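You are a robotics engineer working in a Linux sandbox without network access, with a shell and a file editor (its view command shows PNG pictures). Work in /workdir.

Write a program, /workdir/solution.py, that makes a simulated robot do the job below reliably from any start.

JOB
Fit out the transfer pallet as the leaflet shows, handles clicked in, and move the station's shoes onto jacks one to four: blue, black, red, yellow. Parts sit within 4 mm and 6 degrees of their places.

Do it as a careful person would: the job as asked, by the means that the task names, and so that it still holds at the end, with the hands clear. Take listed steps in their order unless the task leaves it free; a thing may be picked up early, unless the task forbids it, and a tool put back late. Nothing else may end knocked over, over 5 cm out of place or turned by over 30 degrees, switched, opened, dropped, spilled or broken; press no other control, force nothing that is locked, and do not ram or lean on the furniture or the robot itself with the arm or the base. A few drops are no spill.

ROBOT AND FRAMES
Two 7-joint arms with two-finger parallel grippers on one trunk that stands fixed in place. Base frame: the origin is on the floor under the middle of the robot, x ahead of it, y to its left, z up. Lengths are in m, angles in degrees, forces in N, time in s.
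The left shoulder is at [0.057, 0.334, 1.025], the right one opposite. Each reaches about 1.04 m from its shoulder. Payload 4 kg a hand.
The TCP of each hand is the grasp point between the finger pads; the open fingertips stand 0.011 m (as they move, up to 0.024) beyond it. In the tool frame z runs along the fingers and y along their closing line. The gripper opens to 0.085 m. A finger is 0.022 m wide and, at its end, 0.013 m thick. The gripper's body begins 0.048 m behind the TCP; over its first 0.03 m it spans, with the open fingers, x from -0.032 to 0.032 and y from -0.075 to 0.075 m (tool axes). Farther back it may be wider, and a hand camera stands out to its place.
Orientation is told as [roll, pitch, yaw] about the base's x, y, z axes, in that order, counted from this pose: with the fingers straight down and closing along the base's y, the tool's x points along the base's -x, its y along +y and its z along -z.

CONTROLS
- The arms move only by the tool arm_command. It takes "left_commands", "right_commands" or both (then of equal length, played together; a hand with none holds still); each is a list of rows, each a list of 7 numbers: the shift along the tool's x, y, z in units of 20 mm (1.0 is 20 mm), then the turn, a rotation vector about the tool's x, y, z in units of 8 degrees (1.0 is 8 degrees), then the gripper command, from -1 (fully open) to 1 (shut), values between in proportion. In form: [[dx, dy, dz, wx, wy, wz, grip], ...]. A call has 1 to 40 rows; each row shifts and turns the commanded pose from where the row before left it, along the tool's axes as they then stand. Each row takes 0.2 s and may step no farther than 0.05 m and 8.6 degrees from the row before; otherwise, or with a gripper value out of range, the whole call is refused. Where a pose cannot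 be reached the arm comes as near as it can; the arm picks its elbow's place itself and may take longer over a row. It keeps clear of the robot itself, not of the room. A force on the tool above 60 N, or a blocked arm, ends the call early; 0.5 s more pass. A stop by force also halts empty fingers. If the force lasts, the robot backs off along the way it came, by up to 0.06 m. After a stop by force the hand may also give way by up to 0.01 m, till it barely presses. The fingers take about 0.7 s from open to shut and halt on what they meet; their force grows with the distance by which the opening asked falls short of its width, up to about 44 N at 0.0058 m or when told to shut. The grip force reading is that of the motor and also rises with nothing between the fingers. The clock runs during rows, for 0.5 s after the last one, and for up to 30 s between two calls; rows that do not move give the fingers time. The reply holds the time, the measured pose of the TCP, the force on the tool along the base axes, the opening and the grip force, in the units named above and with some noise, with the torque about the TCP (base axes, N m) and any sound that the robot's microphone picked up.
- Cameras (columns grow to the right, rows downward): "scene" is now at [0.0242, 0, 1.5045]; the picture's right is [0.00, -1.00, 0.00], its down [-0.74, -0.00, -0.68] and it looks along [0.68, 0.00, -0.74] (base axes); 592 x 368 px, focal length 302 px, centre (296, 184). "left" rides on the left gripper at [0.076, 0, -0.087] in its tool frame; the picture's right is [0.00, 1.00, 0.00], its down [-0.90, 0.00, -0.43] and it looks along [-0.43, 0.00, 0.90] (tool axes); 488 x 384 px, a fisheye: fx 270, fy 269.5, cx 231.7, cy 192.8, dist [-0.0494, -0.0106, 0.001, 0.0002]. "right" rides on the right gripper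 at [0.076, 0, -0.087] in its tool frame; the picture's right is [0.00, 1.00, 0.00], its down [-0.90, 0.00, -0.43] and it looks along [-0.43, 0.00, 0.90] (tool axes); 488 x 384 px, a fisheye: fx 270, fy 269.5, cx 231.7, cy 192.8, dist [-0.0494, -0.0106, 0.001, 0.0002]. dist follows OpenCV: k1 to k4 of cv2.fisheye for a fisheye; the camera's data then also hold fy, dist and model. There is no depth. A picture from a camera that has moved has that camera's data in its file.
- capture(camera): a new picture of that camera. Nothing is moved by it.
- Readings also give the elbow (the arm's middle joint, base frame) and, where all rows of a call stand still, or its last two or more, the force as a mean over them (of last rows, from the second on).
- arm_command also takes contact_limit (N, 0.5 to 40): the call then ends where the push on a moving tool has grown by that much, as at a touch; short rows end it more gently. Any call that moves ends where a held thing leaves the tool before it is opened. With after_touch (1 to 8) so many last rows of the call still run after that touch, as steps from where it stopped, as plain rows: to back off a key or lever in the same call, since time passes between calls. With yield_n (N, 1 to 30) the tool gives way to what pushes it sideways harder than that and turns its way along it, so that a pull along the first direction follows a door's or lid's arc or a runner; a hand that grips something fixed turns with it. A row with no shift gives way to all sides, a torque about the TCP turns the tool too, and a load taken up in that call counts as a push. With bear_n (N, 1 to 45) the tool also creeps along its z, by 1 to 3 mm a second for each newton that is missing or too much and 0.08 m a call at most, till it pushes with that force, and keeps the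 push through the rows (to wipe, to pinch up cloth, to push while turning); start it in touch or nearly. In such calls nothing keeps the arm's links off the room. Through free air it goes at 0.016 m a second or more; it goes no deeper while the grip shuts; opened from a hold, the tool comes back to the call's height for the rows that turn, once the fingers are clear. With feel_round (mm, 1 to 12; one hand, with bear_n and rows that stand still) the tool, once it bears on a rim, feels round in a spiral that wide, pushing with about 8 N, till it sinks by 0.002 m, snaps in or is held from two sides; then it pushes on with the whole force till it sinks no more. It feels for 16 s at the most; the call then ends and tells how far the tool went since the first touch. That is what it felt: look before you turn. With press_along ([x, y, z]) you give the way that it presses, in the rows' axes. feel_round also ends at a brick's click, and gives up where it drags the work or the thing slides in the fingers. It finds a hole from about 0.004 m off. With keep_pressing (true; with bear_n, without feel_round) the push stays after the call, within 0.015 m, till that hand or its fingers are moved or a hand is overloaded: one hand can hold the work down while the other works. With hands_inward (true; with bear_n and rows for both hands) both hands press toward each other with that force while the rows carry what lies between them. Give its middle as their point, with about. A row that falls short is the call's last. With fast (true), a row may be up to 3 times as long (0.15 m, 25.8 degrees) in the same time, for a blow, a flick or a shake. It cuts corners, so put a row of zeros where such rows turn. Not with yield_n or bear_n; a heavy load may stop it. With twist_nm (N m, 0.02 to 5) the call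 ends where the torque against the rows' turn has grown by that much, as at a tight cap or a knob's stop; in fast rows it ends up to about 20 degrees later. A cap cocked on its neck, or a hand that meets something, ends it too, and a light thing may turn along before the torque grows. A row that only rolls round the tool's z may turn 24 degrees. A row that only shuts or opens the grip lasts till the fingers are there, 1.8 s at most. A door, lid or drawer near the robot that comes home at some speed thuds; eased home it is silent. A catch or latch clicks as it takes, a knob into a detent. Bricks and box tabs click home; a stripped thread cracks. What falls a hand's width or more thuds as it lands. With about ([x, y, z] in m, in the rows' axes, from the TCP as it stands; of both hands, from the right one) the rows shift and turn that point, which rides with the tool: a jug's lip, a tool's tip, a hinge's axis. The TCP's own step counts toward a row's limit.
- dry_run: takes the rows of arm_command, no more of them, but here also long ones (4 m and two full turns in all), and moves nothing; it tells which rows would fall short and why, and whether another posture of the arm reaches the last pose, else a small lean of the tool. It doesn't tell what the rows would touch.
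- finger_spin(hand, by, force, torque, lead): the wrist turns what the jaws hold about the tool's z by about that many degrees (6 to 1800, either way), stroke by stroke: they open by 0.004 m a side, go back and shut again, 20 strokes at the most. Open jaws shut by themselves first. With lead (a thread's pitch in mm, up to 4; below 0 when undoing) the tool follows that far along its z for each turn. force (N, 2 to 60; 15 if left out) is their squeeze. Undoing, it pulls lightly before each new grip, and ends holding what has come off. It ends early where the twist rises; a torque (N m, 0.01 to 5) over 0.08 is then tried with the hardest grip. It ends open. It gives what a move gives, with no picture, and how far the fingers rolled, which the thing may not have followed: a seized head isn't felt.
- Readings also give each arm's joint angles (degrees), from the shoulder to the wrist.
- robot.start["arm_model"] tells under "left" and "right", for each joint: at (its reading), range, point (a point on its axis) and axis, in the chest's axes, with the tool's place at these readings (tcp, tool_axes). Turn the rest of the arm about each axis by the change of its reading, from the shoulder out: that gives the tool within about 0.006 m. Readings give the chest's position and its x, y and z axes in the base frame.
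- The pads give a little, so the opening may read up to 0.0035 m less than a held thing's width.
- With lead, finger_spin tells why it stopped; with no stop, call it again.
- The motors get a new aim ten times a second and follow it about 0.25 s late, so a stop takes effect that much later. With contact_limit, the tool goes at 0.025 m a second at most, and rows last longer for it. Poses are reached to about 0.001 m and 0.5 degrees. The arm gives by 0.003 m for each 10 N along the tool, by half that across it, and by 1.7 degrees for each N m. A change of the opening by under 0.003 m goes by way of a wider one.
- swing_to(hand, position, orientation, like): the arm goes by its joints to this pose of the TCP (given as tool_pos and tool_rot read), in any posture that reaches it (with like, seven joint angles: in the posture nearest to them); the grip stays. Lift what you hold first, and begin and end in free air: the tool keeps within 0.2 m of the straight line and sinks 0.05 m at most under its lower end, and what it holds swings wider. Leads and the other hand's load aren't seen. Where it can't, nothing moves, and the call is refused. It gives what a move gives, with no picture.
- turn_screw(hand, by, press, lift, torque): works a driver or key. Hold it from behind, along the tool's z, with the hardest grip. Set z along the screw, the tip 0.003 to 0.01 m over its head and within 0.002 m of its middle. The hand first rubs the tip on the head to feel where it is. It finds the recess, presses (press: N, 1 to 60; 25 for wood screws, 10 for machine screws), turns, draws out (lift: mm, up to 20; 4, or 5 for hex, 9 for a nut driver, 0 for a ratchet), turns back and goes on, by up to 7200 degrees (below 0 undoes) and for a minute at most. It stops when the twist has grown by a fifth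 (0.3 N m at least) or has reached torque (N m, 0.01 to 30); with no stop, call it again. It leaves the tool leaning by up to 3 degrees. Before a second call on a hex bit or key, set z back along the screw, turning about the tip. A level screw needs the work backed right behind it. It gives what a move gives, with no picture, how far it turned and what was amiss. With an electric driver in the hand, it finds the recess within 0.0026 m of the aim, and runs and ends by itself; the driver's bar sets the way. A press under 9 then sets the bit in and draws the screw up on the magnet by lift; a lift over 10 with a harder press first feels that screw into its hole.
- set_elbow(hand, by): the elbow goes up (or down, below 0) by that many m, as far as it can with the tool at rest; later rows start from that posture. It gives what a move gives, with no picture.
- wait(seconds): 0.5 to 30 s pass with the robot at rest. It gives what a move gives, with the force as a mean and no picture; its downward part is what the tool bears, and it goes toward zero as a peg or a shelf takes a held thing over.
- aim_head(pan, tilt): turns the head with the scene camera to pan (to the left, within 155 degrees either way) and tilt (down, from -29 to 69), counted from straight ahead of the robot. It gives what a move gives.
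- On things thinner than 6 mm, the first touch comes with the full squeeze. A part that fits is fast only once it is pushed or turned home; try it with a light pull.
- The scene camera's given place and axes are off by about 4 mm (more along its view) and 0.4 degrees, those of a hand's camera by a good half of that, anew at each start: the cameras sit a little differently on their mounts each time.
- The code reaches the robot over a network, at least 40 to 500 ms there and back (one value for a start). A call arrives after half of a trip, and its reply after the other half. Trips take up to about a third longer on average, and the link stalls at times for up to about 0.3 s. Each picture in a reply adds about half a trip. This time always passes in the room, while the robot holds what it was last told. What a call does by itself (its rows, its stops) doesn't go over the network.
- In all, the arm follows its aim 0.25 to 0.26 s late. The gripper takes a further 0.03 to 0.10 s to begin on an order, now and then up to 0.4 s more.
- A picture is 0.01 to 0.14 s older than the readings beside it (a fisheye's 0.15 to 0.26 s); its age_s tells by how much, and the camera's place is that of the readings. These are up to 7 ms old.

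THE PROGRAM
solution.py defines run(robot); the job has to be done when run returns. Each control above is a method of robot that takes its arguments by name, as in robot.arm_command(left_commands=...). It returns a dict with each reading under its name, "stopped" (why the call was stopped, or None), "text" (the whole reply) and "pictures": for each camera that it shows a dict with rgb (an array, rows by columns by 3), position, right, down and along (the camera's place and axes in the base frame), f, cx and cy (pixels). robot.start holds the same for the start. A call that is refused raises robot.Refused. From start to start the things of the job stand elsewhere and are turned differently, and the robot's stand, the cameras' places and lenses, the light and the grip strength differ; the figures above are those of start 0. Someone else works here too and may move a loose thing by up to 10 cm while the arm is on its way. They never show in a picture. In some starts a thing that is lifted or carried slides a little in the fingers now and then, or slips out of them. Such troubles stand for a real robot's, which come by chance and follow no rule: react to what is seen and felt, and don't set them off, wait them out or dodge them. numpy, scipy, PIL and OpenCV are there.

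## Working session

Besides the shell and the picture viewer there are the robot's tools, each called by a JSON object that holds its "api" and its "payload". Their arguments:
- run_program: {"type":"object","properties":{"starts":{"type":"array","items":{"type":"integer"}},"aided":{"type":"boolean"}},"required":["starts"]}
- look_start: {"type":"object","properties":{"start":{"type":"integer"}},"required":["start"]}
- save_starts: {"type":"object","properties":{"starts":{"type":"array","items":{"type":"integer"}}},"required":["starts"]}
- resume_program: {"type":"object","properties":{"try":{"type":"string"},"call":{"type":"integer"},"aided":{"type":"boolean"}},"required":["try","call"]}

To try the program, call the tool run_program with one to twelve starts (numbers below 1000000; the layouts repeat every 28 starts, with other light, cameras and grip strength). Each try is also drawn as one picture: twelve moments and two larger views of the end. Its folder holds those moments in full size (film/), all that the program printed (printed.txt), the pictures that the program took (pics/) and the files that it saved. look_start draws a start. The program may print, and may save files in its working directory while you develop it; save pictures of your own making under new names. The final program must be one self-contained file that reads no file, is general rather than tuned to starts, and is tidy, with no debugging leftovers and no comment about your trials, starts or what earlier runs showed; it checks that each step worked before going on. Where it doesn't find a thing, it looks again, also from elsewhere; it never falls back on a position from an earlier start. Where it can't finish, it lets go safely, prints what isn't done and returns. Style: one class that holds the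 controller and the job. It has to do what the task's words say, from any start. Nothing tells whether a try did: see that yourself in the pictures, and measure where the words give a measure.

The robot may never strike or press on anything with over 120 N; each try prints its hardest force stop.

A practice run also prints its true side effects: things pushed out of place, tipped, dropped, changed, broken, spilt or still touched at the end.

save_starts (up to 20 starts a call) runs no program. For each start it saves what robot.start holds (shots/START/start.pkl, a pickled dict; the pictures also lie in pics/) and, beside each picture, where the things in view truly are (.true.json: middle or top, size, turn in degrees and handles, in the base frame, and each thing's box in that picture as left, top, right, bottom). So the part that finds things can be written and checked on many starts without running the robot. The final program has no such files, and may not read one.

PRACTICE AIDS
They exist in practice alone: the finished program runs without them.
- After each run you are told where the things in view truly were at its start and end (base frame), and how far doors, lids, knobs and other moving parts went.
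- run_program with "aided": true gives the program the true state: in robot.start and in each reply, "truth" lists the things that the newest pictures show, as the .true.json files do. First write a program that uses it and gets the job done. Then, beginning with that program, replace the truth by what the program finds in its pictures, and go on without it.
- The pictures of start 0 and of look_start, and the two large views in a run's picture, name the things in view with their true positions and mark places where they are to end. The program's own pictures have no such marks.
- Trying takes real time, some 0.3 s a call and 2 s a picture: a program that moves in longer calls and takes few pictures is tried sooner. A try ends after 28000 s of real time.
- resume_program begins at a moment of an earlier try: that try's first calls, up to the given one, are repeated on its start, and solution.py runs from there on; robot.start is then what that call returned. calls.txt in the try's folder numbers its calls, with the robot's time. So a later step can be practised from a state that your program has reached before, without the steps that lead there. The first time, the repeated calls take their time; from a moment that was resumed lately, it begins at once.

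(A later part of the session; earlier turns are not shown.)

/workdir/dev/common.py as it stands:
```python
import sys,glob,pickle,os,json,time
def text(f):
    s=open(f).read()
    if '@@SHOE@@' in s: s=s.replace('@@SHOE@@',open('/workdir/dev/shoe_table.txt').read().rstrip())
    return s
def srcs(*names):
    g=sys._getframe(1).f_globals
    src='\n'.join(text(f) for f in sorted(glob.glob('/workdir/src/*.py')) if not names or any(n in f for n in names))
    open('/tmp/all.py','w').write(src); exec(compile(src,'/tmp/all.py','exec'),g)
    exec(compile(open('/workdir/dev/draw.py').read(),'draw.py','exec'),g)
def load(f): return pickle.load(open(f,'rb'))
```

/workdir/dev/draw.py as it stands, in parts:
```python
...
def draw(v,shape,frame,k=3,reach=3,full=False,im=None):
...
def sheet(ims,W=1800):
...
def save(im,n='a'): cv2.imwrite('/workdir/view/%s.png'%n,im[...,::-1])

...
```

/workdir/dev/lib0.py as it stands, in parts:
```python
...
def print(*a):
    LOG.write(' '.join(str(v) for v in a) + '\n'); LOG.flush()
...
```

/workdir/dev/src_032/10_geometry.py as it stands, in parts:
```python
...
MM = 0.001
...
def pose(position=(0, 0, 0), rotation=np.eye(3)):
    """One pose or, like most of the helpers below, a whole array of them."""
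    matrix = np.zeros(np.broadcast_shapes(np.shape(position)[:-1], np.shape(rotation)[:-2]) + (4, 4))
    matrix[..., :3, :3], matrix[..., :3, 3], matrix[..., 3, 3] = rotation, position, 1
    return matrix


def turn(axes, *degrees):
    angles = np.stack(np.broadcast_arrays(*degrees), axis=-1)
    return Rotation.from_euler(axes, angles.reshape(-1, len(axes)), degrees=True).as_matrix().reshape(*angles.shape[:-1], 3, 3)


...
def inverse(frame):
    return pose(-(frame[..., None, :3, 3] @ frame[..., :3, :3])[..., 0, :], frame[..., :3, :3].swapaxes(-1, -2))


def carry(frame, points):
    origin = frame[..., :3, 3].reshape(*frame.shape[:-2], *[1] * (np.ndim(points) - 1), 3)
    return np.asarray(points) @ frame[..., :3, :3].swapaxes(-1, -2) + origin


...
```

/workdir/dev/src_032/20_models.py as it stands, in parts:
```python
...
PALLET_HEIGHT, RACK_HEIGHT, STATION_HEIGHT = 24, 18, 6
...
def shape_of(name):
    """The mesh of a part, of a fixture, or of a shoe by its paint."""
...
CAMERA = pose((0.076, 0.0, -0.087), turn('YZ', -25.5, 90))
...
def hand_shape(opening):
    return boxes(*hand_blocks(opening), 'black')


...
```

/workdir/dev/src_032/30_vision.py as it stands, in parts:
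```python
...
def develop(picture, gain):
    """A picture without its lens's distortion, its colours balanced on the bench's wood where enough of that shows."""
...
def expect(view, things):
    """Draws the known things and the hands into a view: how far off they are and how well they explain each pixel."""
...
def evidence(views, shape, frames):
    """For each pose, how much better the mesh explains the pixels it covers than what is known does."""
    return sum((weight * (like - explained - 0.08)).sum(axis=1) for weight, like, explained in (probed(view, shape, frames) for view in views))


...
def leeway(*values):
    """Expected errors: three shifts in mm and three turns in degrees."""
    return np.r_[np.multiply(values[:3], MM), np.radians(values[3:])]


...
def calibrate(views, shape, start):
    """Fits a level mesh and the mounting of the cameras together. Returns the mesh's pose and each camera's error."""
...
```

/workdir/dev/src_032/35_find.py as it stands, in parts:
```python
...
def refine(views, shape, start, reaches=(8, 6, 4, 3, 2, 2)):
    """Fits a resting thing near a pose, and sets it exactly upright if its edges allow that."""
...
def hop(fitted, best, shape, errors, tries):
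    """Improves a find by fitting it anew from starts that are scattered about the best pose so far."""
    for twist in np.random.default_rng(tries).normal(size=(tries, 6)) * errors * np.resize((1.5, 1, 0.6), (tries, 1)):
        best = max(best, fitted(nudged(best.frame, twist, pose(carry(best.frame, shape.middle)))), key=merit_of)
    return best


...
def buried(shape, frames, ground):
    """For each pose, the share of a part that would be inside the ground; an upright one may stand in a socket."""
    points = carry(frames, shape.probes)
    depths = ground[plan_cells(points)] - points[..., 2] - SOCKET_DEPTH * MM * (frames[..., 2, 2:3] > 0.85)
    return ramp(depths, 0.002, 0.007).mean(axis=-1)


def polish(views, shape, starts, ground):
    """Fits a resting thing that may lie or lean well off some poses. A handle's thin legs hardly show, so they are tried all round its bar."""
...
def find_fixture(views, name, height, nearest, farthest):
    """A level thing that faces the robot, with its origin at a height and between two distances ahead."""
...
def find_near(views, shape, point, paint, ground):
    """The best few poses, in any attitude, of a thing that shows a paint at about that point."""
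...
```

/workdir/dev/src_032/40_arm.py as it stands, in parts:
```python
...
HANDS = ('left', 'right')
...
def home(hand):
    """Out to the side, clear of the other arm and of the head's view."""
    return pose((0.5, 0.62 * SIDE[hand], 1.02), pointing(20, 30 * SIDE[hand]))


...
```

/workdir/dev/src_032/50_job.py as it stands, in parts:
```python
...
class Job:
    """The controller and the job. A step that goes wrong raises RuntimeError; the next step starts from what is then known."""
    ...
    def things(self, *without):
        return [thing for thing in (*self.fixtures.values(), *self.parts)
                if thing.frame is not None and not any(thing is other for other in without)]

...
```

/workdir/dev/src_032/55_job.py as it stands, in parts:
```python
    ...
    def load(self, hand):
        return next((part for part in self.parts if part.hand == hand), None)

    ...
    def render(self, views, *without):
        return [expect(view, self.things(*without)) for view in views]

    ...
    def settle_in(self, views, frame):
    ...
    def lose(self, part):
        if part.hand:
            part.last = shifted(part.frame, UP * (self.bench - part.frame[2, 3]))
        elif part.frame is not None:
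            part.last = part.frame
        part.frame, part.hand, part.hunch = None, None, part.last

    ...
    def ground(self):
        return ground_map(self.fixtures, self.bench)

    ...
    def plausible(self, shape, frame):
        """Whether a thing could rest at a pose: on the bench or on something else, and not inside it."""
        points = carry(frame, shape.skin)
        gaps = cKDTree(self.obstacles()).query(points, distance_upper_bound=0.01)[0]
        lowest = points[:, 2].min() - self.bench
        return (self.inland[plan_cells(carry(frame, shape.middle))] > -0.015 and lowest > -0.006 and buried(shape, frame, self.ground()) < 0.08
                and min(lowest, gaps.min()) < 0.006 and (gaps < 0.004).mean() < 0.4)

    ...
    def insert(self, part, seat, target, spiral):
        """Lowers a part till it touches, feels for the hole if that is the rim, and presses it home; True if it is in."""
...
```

View /workdir/runs/032_start262/film.png

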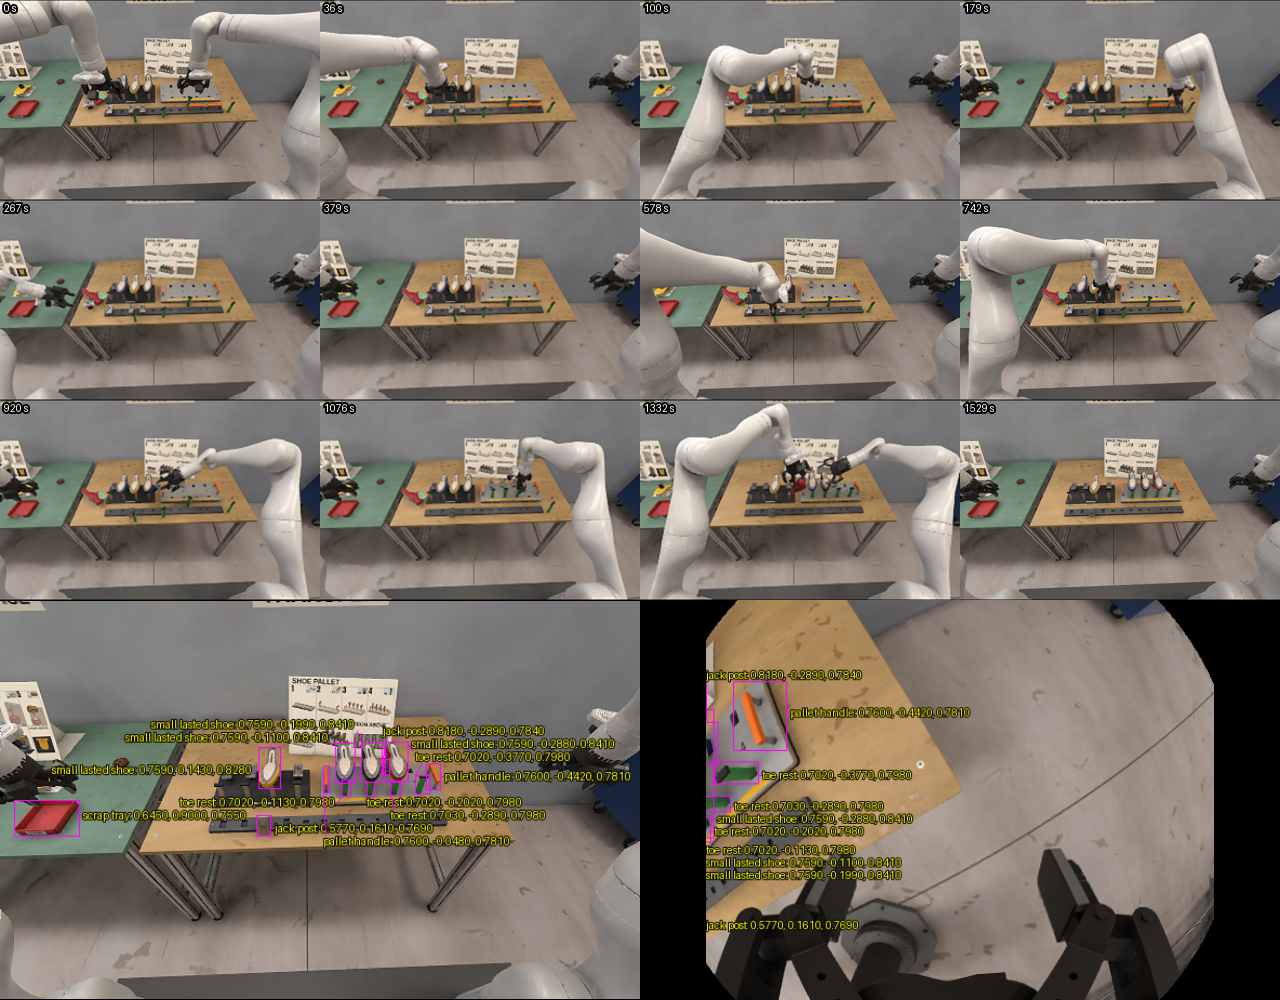

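```bash
cd /workdir; cat runs/032_start262/printed.txt; python3 - <<'E'
import glob,json,numpy as np,os
P=np.array([0.577,0.161,0.769])
calls={int(l.split()[0]):l.split()[1] for l in open('runs/032_start262/calls.txt')}
for f in sorted(glob.glob('runs/032_start262/pics/*.json'),key=lambda f:int(os.path.basename(f).split('_')[0])):
    p=json.load(open(f)); d=P-p['position']; r=np.linalg.norm(d); a=np.degrees(np.arccos(d@p['along']/r))
    if r<0.4 and a<45: print(os.path.basename(f)[:-5],'%.2f/%.0f'%(r,a),end='; ')
E
```

```text
Setback: the post has left the left hand
Setback: the post has left the right hand
Setback: the post has left the right hand
Setback: the right hand did not get where it was sent
Not done: post at -132 mm from the middle; yellow at -132 mm from the middle
017_left 0.36/33; 021_left 0.32/5; 195_right 0.21/1; 199_right 0.15/13; 204_right 0.15/14; 207_right 0.18/10; 215_left 0.25/12; 218_left 0.26/7; 221_left 0.28/9; 224_left 0.26/10; 239_left 0.35/33; 242_left 0.32/4; 262_left 0.25/4; 265_left 0.26/5; 268_left 0.25/4; 271_left 0.27/4; 286_left 0.35/31; 289_left 0.32/4; 308_right 0.21/19; 312_right 0.16/30; 316_right 0.16/30; 319_right 0.19/25; 325_left 0.26/25; 329_left 0.23/26; 332_left 0.28/18; 335_left 0.28/18; 343_right 0.25/34; 347_right 0.21/45; 354_right 0.23/41; 369_left 0.21/20; 373_left 0.14/18; 377_left 0.14/18; 380_left 0.16/15; 386_right 0.36/42; 391_left 0.31/44; 400_right 0.37/9; 404_right 0.37/8; 410_right 0.37/8; 423_right 0.24/17; 427_right 0.17/15; 431_right 0.17/15; 435_right 0.20/14; 446_right 0.34/32; 450_right 0.30/41; 454_right 0.30/41; 457_right 0.32/36; 546_right 0.35/42; 619_right 0.34/24; 623_right 0.34/23; 628_right 0.34/23; 
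```

```bash
cd /workdir && python3 - <<'E'
import cv2,numpy as np
r='runs/032_start262/pics/'
ns=['207_right','215_left','218_left','221_left','224_left','242_left','262_left','265_left','268_left','271_left','325_left','373_left']
ims=[cv2.imread(r+n+'.png')[60:330,80:400] for n in ns]
ims=[cv2.resize(i,None,fx=1.25,fy=1.25,interpolation=cv2.INTER_CUBIC) for i in ims]
for n,i in zip(ns,ims): cv2.putText(i,n,(5,20),0,0.6,(0,255,255),2)
cv2.imwrite('view/a.png',np.vstack([np.hstack(ims[k:k+4]) for k in (0,4,8)]))
E
ls runs/032_start262/pics | grep png | sed -n 45,110p | tr '\n' ' '
```

```text
183_left.png 189_left.png 195_right.png 199_right.png 204_right.png 207_right.png 215_left.png 218_left.png 221_left.png 224_left.png 226_scene.png 230_scene.png 233_left.png 236_left.png 239_left.png 242_left.png 248_right.png 251_right.png 254_right.png 257_right.png 262_left.png 265_left.png 268_left.png 271_left.png 273_scene.png 277_scene.png 280_left.png 283_left.png 286_left.png 289_left.png 293_right.png 296_right.png 300_right.png 303_right.png 308_right.png 312_right.png 316_right.png 319_right.png 325_left.png 329_left.png 332_left.png 335_left.png 337_scene.png 343_right.png 347_right.png 351_right.png 354_right.png 357_right.png 364_right.png 369_left.png 373_left.png 377_left.png 380_left.png 386_right.png 389_right.png 391_left.png 396_right.png 400_right.png 404_right.png 410_right.png 413_right.png 419_right.png 423_right.png 427_right.png 431_right.png 435_right.png 
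```

View /workdir/view/a.png

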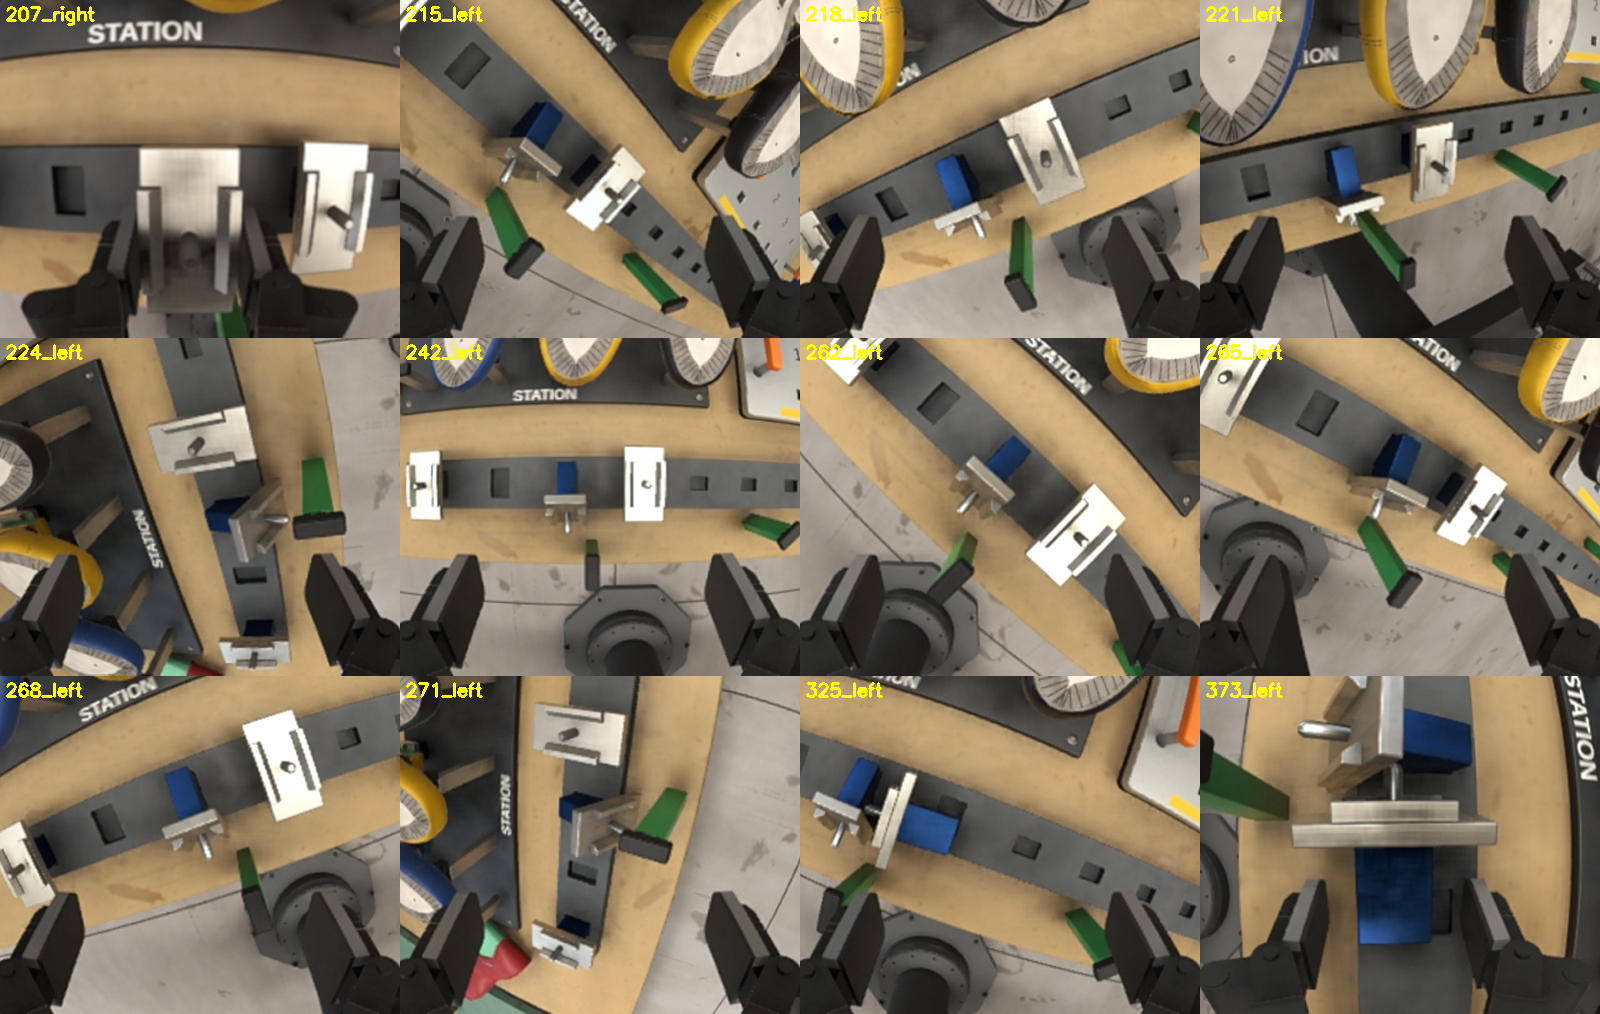

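```bash
cd /workdir && cat dev/draw.py && cat > dev/clean.py <<'E'
import sys; sys.path.insert(0,'/workdir/dev')
from common import *
srcs()
from PIL import Image
class Clean:
    """views of a run that has no trace"""
    def __init__(s,d):
        s.d='/workdir/runs/'+d
        s.files={int(os.path.basename(f).split('_')[0]):f for f in glob.glob(s.d+'/pics/*.png') if not os.path.basename(f).startswith('000')}
        s.ns=sorted(s.files); s.mounts={c:pose() for c in ('left','right','scene')}; s.gains={c:np.ones(3,np.float32) for c in s.mounts}
    def view(s,n,width=85):
        f=s.files[n]; cam=os.path.basename(f).split('_')[1][:-4]
        p=json.load(open(f[:-3]+'json')); p['rgb']=np.array(Image.open(f).convert('RGB'))
        v=develop(p,s.gains[cam]); s.gains[cam]=v.gain; v.camera,v.number=cam,n
        fr=pose(p['position'],Rotation.from_matrix(np.c_[p['right'],p['down'],p['along']]).as_matrix())
        v.hands=[(hand_shape(width),fr@inverse(CAMERA))] if cam!='scene' else [(hand_shape(85),home(h)) for h in HANDS]
        v.frame=fr@s.mounts[cam]
        return expect(v,[])
    def job(s):
        j=Job.__new__(Job); j.measured=lambda h:home(h)
        Job.__init__(j,SimpleNamespace(start={})); del j.measured
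        j.reply={h+'_gripper_width':0.085 for h in HANDS}
        cache='/tmp/clean_%s.pkl'%os.path.basename(s.d)
        if os.path.exists(cache):
            s.mounts,j.bench,j.inland,fx,fr=pickle.load(open(cache,'rb'))
            j.fixtures={k:SimpleNamespace(frame=f,shape=shape_of(k)) for k,f in fx.items()}
            for p,f in zip(j.parts,fr): p.frame=f
            return j
        views=[s.view(n) for n in s.ns[:17]]
        pallet=find_fixture(views[:9],'pallet',j.bench+PALLET_HEIGHT*MM,0.55,0.95)
        frame,errors=calibrate(views,shape_of('pallet'),pallet.frame)
        for v in views: v.frame=v.frame@errors[v.camera]
        s.mounts=errors; j.settle_in(views,frame)
        pickle.dump((s.mounts,j.bench,j.inland,{k:f.frame for k,f in j.fixtures.items()},[p.frame for p in j.parts]),open(cache,'wb'))
        return j
def show(f): return '%s %s'%((f[:3,3]*1000).round(0),Rotation.from_matrix(f[:3,:3]).as_euler('ZYX',degrees=True).round(0))
E
cat > dev/t84.py <<'E'
import sys; sys.path.insert(0,'/workdir/dev')
from clean import *
c=Clean('032_start262'); j=c.job()
for t in j.things(): print(getattr(t,'name','fix'),show(t.frame))
post=[p for p in j.parts if p.kind=='post' and abs(p.frame[1,3]-0.16)<0.01][0]
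j.lose(post)
for ns in ((215,218,221,224,226),(262,265,268,271,273)):
    views=j.render([c.view(n) for n in ns]); ground=j.ground(); sh=post.shape
    close=views[:4]
    for frames in (find_near(close,sh,np.array([0.59,0.161,0.77]),'navy',ground),find_near(close,sh,np.array([0.565,0.161,0.77]),'steel',ground)):
        f=polish(close,sh,frames,ground); g=refine(close,sh,f.frame)
        print(show(f.frame),'q %.2f m %.2f like %.2f agree %.2f cov %.1f'%(f.quality,f.match,f.like,f.agreeing,f.covered),'raw q %.2f'%g.quality,'buried %.2f'%buried(sh,f.frame,ground),'plaus',j.plausible(sh,f.frame),carry(f.frame,sh.middle).round(3))
    im=[draw(v,sh,f.frame,k=1.2,full=True) for v in close]
save(sheet(im))
E
python3 dev/t84.py
```

```text
np.set_printoptions(precision=2,suppress=True,linewidth=200)
def draw(v,shape,frame,k=3,reach=3,full=False,im=None):
    m=edge_matches(v,shape,frame,reach)
    px=project(v,carry(frame,shape.vertices)); lo=np.maximum(px.min(0)-12,0).astype(int); hi=np.maximum((px.max(0)+12).astype(int),lo+4)
    lo=np.minimum(lo,np.array(v.image.shape[1::-1])-4)
    if full: lo=np.zeros(2,int); hi=np.array([9999,9999])
    if im is None: im=cv2.resize(np.clip(v.image,0,255).astype(np.uint8)[lo[1]:hi[1],lo[0]:hi[0]],None,fx=k,fy=k,interpolation=cv2.INTER_CUBIC)
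    if m:
        for p,w in zip(project(v,m.points),m.weight):
            cv2.circle(im,tuple(((p-lo+0.5)*k-0.5).round().astype(int)),1 if k>1.2 else 0,(0,255,255) if w>0.3 else (255,0,255),-1)
    return im
def sheet(ims,W=1800):
    rows=[[]]
    for i in ims:
        i=i[:,:W]
        if sum(a.shape[1] for a in rows[-1])+i.shape[1]>W: rows.append([])
        rows[-1].append(i)
    out=[]
    for r in rows:
        h=max(a.shape[0] for a in r); a=np.hstack([np.pad(a,((0,h-a.shape[0]),(0,0),(0,0))) for a in r]); out.append(np.pad(a,((0,0),(0,W-a.shape[1]),(0,0))))
    return np.vstack(out)
def save(im,n='a'): cv2.imwrite('/workdir/view/%s.png'%n,im[...,::-1])

def rawview(p,gain=np.ones(3,np.float32)):
    v=develop(p,gain); v.camera=h=p['camera']
    cam=pose(p['position'],Rotation.from_matrix(np.array([p['right'],p['down'],p['along']]).T).as_matrix())
    tools=dict(p['measured'])
    if h in tools:
        t=cam@inverse(CAMERA); t[:3,3]=(t[:3,3]+tools[h][:3,3])/2; tools[h]=t; cam=t@CAMERA
    v.frame=v.raw=cam; v.hands=[(hand_shape(round(p['width'][a]*1000)),tools[a]) for a in tools]; v.truth=p.get('truth'); return v
PAL=np.array([(160,130,92),(60,0,60),(255,0,0),(255,128,0),(255,255,0),(0,160,0),(120,255,200),(0,0,255),(0,0,0),(70,70,90),(200,200,220),(128,128,128),(255,255,255)],np.float32)
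def classes(v):
    c=v.colours[:13].astype(np.float32).copy(); c[1]=110; c[11]*=0.9; c[8]*=1.02; return PAL[c.argmax(0)].astype(np.uint8)
def rgb(v): return np.clip(v.image,0,255).astype(np.uint8)
fix [ 759. -245.  764.] [-0.  0. -0.]
fix [758. 184. 747.] [-0.  0.  0.]
fix [592. -47. 757.] [-0.  0. -0.]
fix [ 949. -112.  741.] [-6.  0.  0.]
handle [ 592. -380.  743.] [90.  0.  0.]
handle [ 592. -255.  743.] [90.  0.  0.]
post [591.  90. 743.] [-179.   -0.   -0.]
post [640. 454. 740.] [-70.  -0.   0.]
post [592. 300. 743.] [179.   0.   0.]
post [592. 161. 743.] [ 0. -0.  0.]
rest [549. -42. 740.] [37. -0. -0.]
rest [ 573. -478.  740.] [36.  0. -0.]
rest [ 633. -218.  740.] [-28.   0.  -0.]
rest [523. 136. 740.] [92. -0.  0.]
blue [817. 229. 784.] [-0.  0. -0.]
black [816.  53. 784.] [-0.  0.  0.]
red [737. 377. 764.] [-128.    7.   91.]
yellow [817. 142. 784.] [-0. -0. -0.]
[610. 157. 765.] [106.  59. -49.] q 0.39 m 0.54 like 0.84 agree 0.25 cov 3.3 raw q 0.40 buried 0.01 plaus True [0.58 0.17 0.78]
[612. 158. 765.] [116.  49. -55.] q 0.39 m 0.54 like 0.80 agree 0.28 cov 3.4 raw q 0.38 buried 0.00 plaus True [0.58 0.16 0.78]
[614. 161. 767.] [166.  73. -14.] q 0.48 m 0.61 like 0.81 agree 0.40 cov 2.9 raw q 0.48 buried 0.00 plaus True [0.58 0.16 0.78]
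[615. 160. 766.] [165.  73. -14.] q 0.47 m 0.60 like 0.81 agree 0.40 cov 2.9 raw q 0.48 buried 0.00 plaus True [0.58 0.16 0.78]
```

```bash
cd /workdir && cat > dev/t85.py <<'E'
import sys; sys.path.insert(0,'/workdir/dev')
from clean import *
c=Clean('032_start262'); j=c.job()
post=[p for p in j.parts if p.kind=='post' and abs(p.frame[1,3]-0.16)<0.01][0]
j.lose(post); ims=[]
for ns in ((215,218,221,224,226),(262,265,268,271,273)):
    views=j.render([c.view(n) for n in ns]); ground=j.ground(); sh=post.shape
    close=views[:4]; flat=np.full_like(ground,j.bench)
    for frames in (find_near(close,sh,np.array([0.59,0.161,0.77]),'navy',flat),find_near(close,sh,np.array([0.565,0.161,0.77]),'steel',flat)):
        f=polish(close,sh,frames,flat); g=refine(close,sh,f.frame)
        print(show(f.frame),'q %.2f m %.2f like %.2f agree %.2f cov %.1f'%(f.quality,f.match,f.like,f.agreeing,f.covered),'raw q %.2f'%g.quality,'buried %.2f'%buried(sh,f.frame,ground),'plaus',j.plausible(sh,f.frame),carry(f.frame,sh.middle).round(3))
    f=hop(lambda fr:refine(close,sh,fr),f,sh,leeway(3,3,3,8,8,8),40)
    print('hop',show(f.frame),'q %.2f m %.2f like %.2f agree %.2f cov %.1f'%(f.quality,f.match,f.like,f.agreeing,f.covered),'buried %.2f'%buried(sh,f.frame,ground),'plaus',j.plausible(sh,f.frame),carry(f.frame,sh.middle).round(3))
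    ims+=[draw(v,sh,f.frame,k=4) for v in close]
save(sheet(ims))
E
python3 dev/t85.py
```

```text
[610. 154. 763.] [110.  59. -45.] q 0.40 m 0.54 like 0.86 agree 0.22 cov 3.3 raw q 0.39 buried 0.01 plaus True [0.58 0.17 0.78]
[611. 157. 760.] [113.  58. -46.] q 0.40 m 0.54 like 0.85 agree 0.22 cov 3.0 raw q 0.40 buried 0.03 plaus True [0.58 0.17 0.77]
hop [610. 163. 759.] [129.  76. -46.] q 0.39 m 0.55 like 0.76 agree 0.34 cov 3.3 buried 0.09 plaus False [0.58 0.17 0.77]
[616. 161. 754.] [ 91.   5. -82.] q 0.44 m 0.57 like 0.82 agree 0.32 cov 3.8 raw q 0.44 buried 0.18 plaus False [0.58 0.16 0.76]
[616. 160. 755.] [ 92.  12. -83.] q 0.44 m 0.57 like 0.82 agree 0.32 cov 3.8 raw q 0.44 buried 0.17 plaus False [0.58 0.16 0.76]
hop [616. 160. 755.] [ 92.  12. -83.] q 0.44 m 0.57 like 0.82 agree 0.32 cov 3.8 buried 0.17 plaus False [0.58 0.16 0.76]
```

View /workdir/view/a.png

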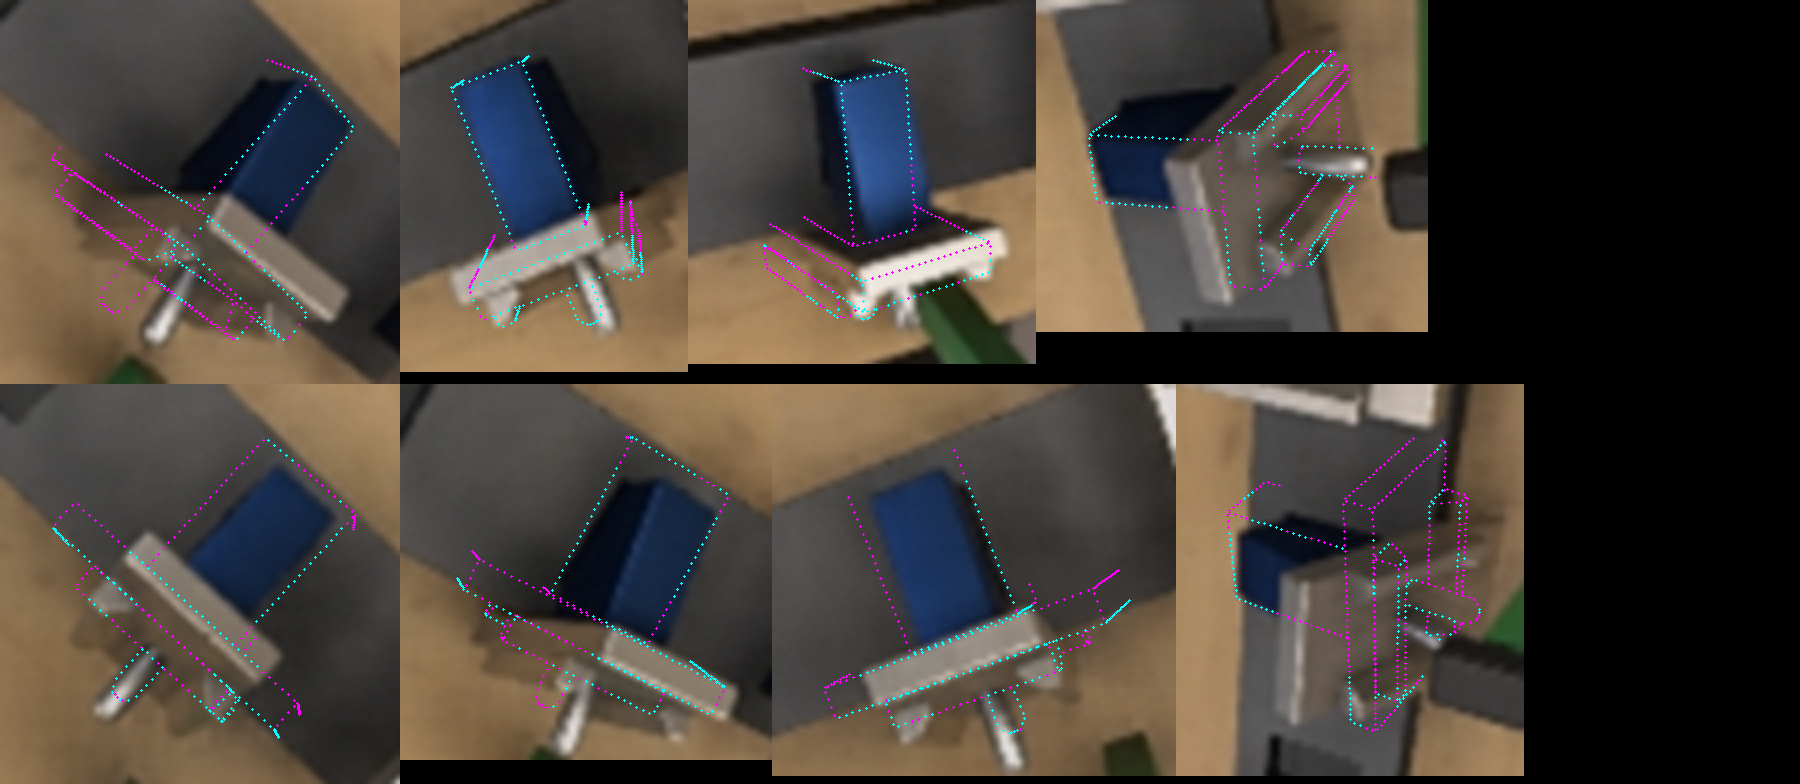

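```bash
cd /workdir && cat > dev/t86.py <<'E'
import sys; sys.path.insert(0,'/workdir/dev')
from clean import *
c=Clean('032_start262'); j=c.job()
post=[p for p in j.parts if p.kind=='post' and abs(p.frame[1,3]-0.16)<0.01][0]
j.lose(post); ims=[]
for ns in ((215,218,221,224,226),(262,265,268,271,273)):
    views=j.render([c.view(n) for n in ns]); ground=j.ground(); sh=post.shape
    close=views[:4]
    for pitch in (55,65,75,85):
        st=pose((0.576,0.161,0.772),turn('ZY',178,pitch))@pose(-sh.middle)
        f=refine(close,sh,st); f=max(f,refine(close,sh,f.frame),key=merit_of)
        print(pitch,show(f.frame),'q %.2f m %.2f like %.2f agree %.2f cov %.1f'%(f.quality,f.match,f.like,f.agreeing,f.covered),'evid %.2f'%evidence(close,sh,f.frame[None])[0],'buried %.2f'%buried(sh,f.frame,ground),'plaus',j.plausible(sh,f.frame),carry(f.frame,sh.middle).round(3))
        if pitch==75: best=f
    ims+=[draw(v,sh,best.frame,k=4) for v in close]
    fr=find_near(close,sh,np.array([0.59,0.161,0.77]),'navy',ground); print('found',[show(a) for a in fr],evidence(close,sh,fr))
save(sheet(ims))
E
python3 dev/t86.py
```

```text
55 [606. 160. 754.] [-178.   57.    3.] q 0.41 m 0.57 like 0.78 agree 0.36 cov 3.3 evid 0.43 buried 0.06 plaus True [0.58 0.16 0.77]
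65 [608. 161. 757.] [-179.   68.   -0.] q 0.55 m 0.70 like 0.79 agree 0.61 cov 3.2 evid 0.66 buried 0.05 plaus True [0.58 0.16 0.77]
75 [608. 160. 760.] [-177.   74.    4.] q 0.45 m 0.58 like 0.77 agree 0.40 cov 2.9 evid 0.72 buried 0.04 plaus True [0.57 0.16 0.77]
85 [608. 161. 761.] [177.  77.  -2.] q 0.41 m 0.56 like 0.76 agree 0.36 cov 3.1 evid 0.55 buried 0.04 plaus True [0.58 0.16 0.77]
found ['[611. 157. 764.] [106.  60. -50.]', '[611. 155. 767.] [107.  55. -60.]', '[614. 157. 765.] [102.  56. -59.]'] [1.   0.95 0.95]
55 [606. 160. 756.] [-180.   56.   -1.] q 0.42 m 0.56 like 0.72 agree 0.41 cov 3.2 evid 0.43 buried 0.05 plaus True [0.58 0.16 0.78]
65 [608. 160. 757.] [-179.   67.   -1.] q 0.51 m 0.65 like 0.72 agree 0.58 cov 3.1 evid 0.48 buried 0.05 plaus True [0.58 0.16 0.77]
75 [608. 160. 757.] [-179.   68.   -1.] q 0.50 m 0.65 like 0.72 agree 0.57 cov 3.1 evid 0.44 buried 0.06 plaus True [0.58 0.16 0.77]
85 [611. 160. 764.] [156.  81. -23.] q 0.41 m 0.55 like 0.73 agree 0.38 cov 2.6 evid 0.43 buried 0.03 plaus True [0.58 0.16 0.77]
found ['[615. 157. 768.] [161.  71. -15.]', '[616. 157. 764.] [ 90.   3. -80.]', '[616. 158. 769.] [-168.   79.   11.]'] [0.98 0.98 0.96]
```

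View /workdir/view/a.png

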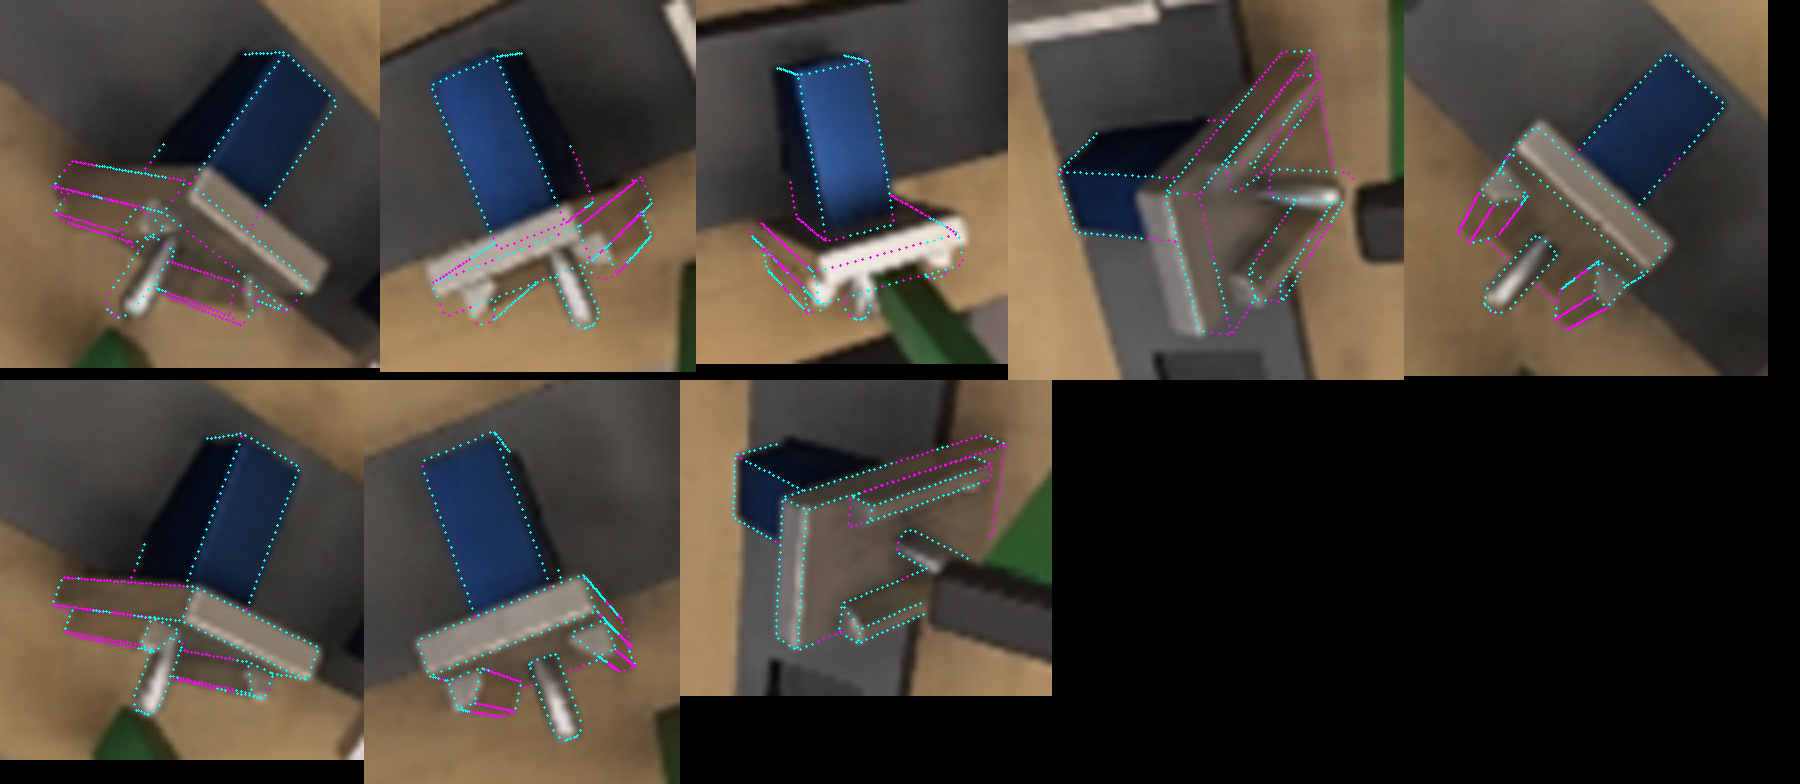

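```bash
cd /workdir && cat dev/regr.py; grep -h -c "search post" runs/0[12]*/log.txt runs/030*/log.txt | paste -sd+ | bc; for d in runs/01[6-9]* runs/02* runs/030*; do [ -f $d/log.txt ] && [ -d $d/pics ] && grep -A400 "search post" $d/log.txt | grep -E "search (post|->)" | awk -v d=$(basename $d) '/search post/{s=$1; f=1; next} f{print d, s, $0; f=0}' | cut -c1-130; done
```

```text
# re-ground the parts of a saved state (after model changes)
import sys,zlib; sys.path.insert(0,'dev')
from t16 import *
f=sys.argv[1]; st=pickle.loads(zlib.decompress(open(f,'rb').read())); j=Job(R); j.bench=st['bench']; j.fixtures={n:SimpleNamespace(**x) for n,x in st['fixtures'].items()}
for p in st['parts']: p['frame']=j.grounded(p['frame'])
open(f,'wb').write(zlib.compress(pickle.dumps(st)))
022_start155 #273 #289 search -> handle| [549 200 748][94 0 -76] (62s)
022_start155 #327 #342 search -> | [646 70 746][90 0 -55] (56s)
022_start155 #457 #472 search -> handle| [635 -394 752][-147 27 -59] (56s)
022_start158 #230 #245 search -> | [716 435 752][-143 -62 0] (66s)
022_start158 #285 #301 search -> | [840 -45 792][-28 -1 -135] (47s)
022_start158 #307 #322 search -> | [835 -27 796][-32 1 -143] (36s)
022_start158 #328 #343 search -> | [892 -24 795][3 -1 -142] (33s)
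022_start163 #431 #446 search -> | [772 -387 771][157 0 -74] (49s)
022_start164 #226 #241 search -> | [567 458 740][-113 0 0] (60s)
023_start205 #147 #165 search -> | [648 471 741][-29 0 0] (54s)
023_start205 #204 #219 search -> | [614 388 765][-106 0 -94] (53s)
023_start210 #151 #166 search -> | [649 1 748][97 0 -56] (32s)
023_start210 #230 #248 search -> | [652 -210 753][-170 29 -58] (42s)
023_start210 #300 #315 search -> | [648 -301 753][-164 29 -58] (24s)
023_start210 #321 #336 search -> | [652 -395 753][10 -30 58] (40s)
025_start214 #208 #223 search -> | [764 422 739][49 0 0] (26s)
025_start216 #228 #243 search -> | [705 -37 772][60 0 76] (26s)
025_start217 #203 #218 search -> | [593 171 755][0 0 65] (43s)
025_start218 #148 #163 search -> post rest|  (95s)
025_start218 #163 #192 search -> post rest|  (125s)
025_start218 #192 #207 search -> post rest|  (94s)
025_start218 #207 #235 search -> post rest|  (128s)
025_start218 #499 #514 search -> rest| [919 -399 740][-15 0 0] (57s)
025_start218 #526 #541 search -> rest| [607 -786 761][-17 4 -91] (40s)
025_start218 #545 #559 search -> post rest|  (63s)
025_start218 #559 #588 search -> post rest|  (95s)
025_start218 #588 #602 search -> post rest|  (86s)
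025_start218 #602 #630 search -> post rest|  (113s)
028_start229 #201 #231 search -> | [595 109 743][0 0 0] (65s)
030_start242 #326 #341 search -> | [655 390 750][-109 -11 -70] (21s)bash: bc: command not found
```

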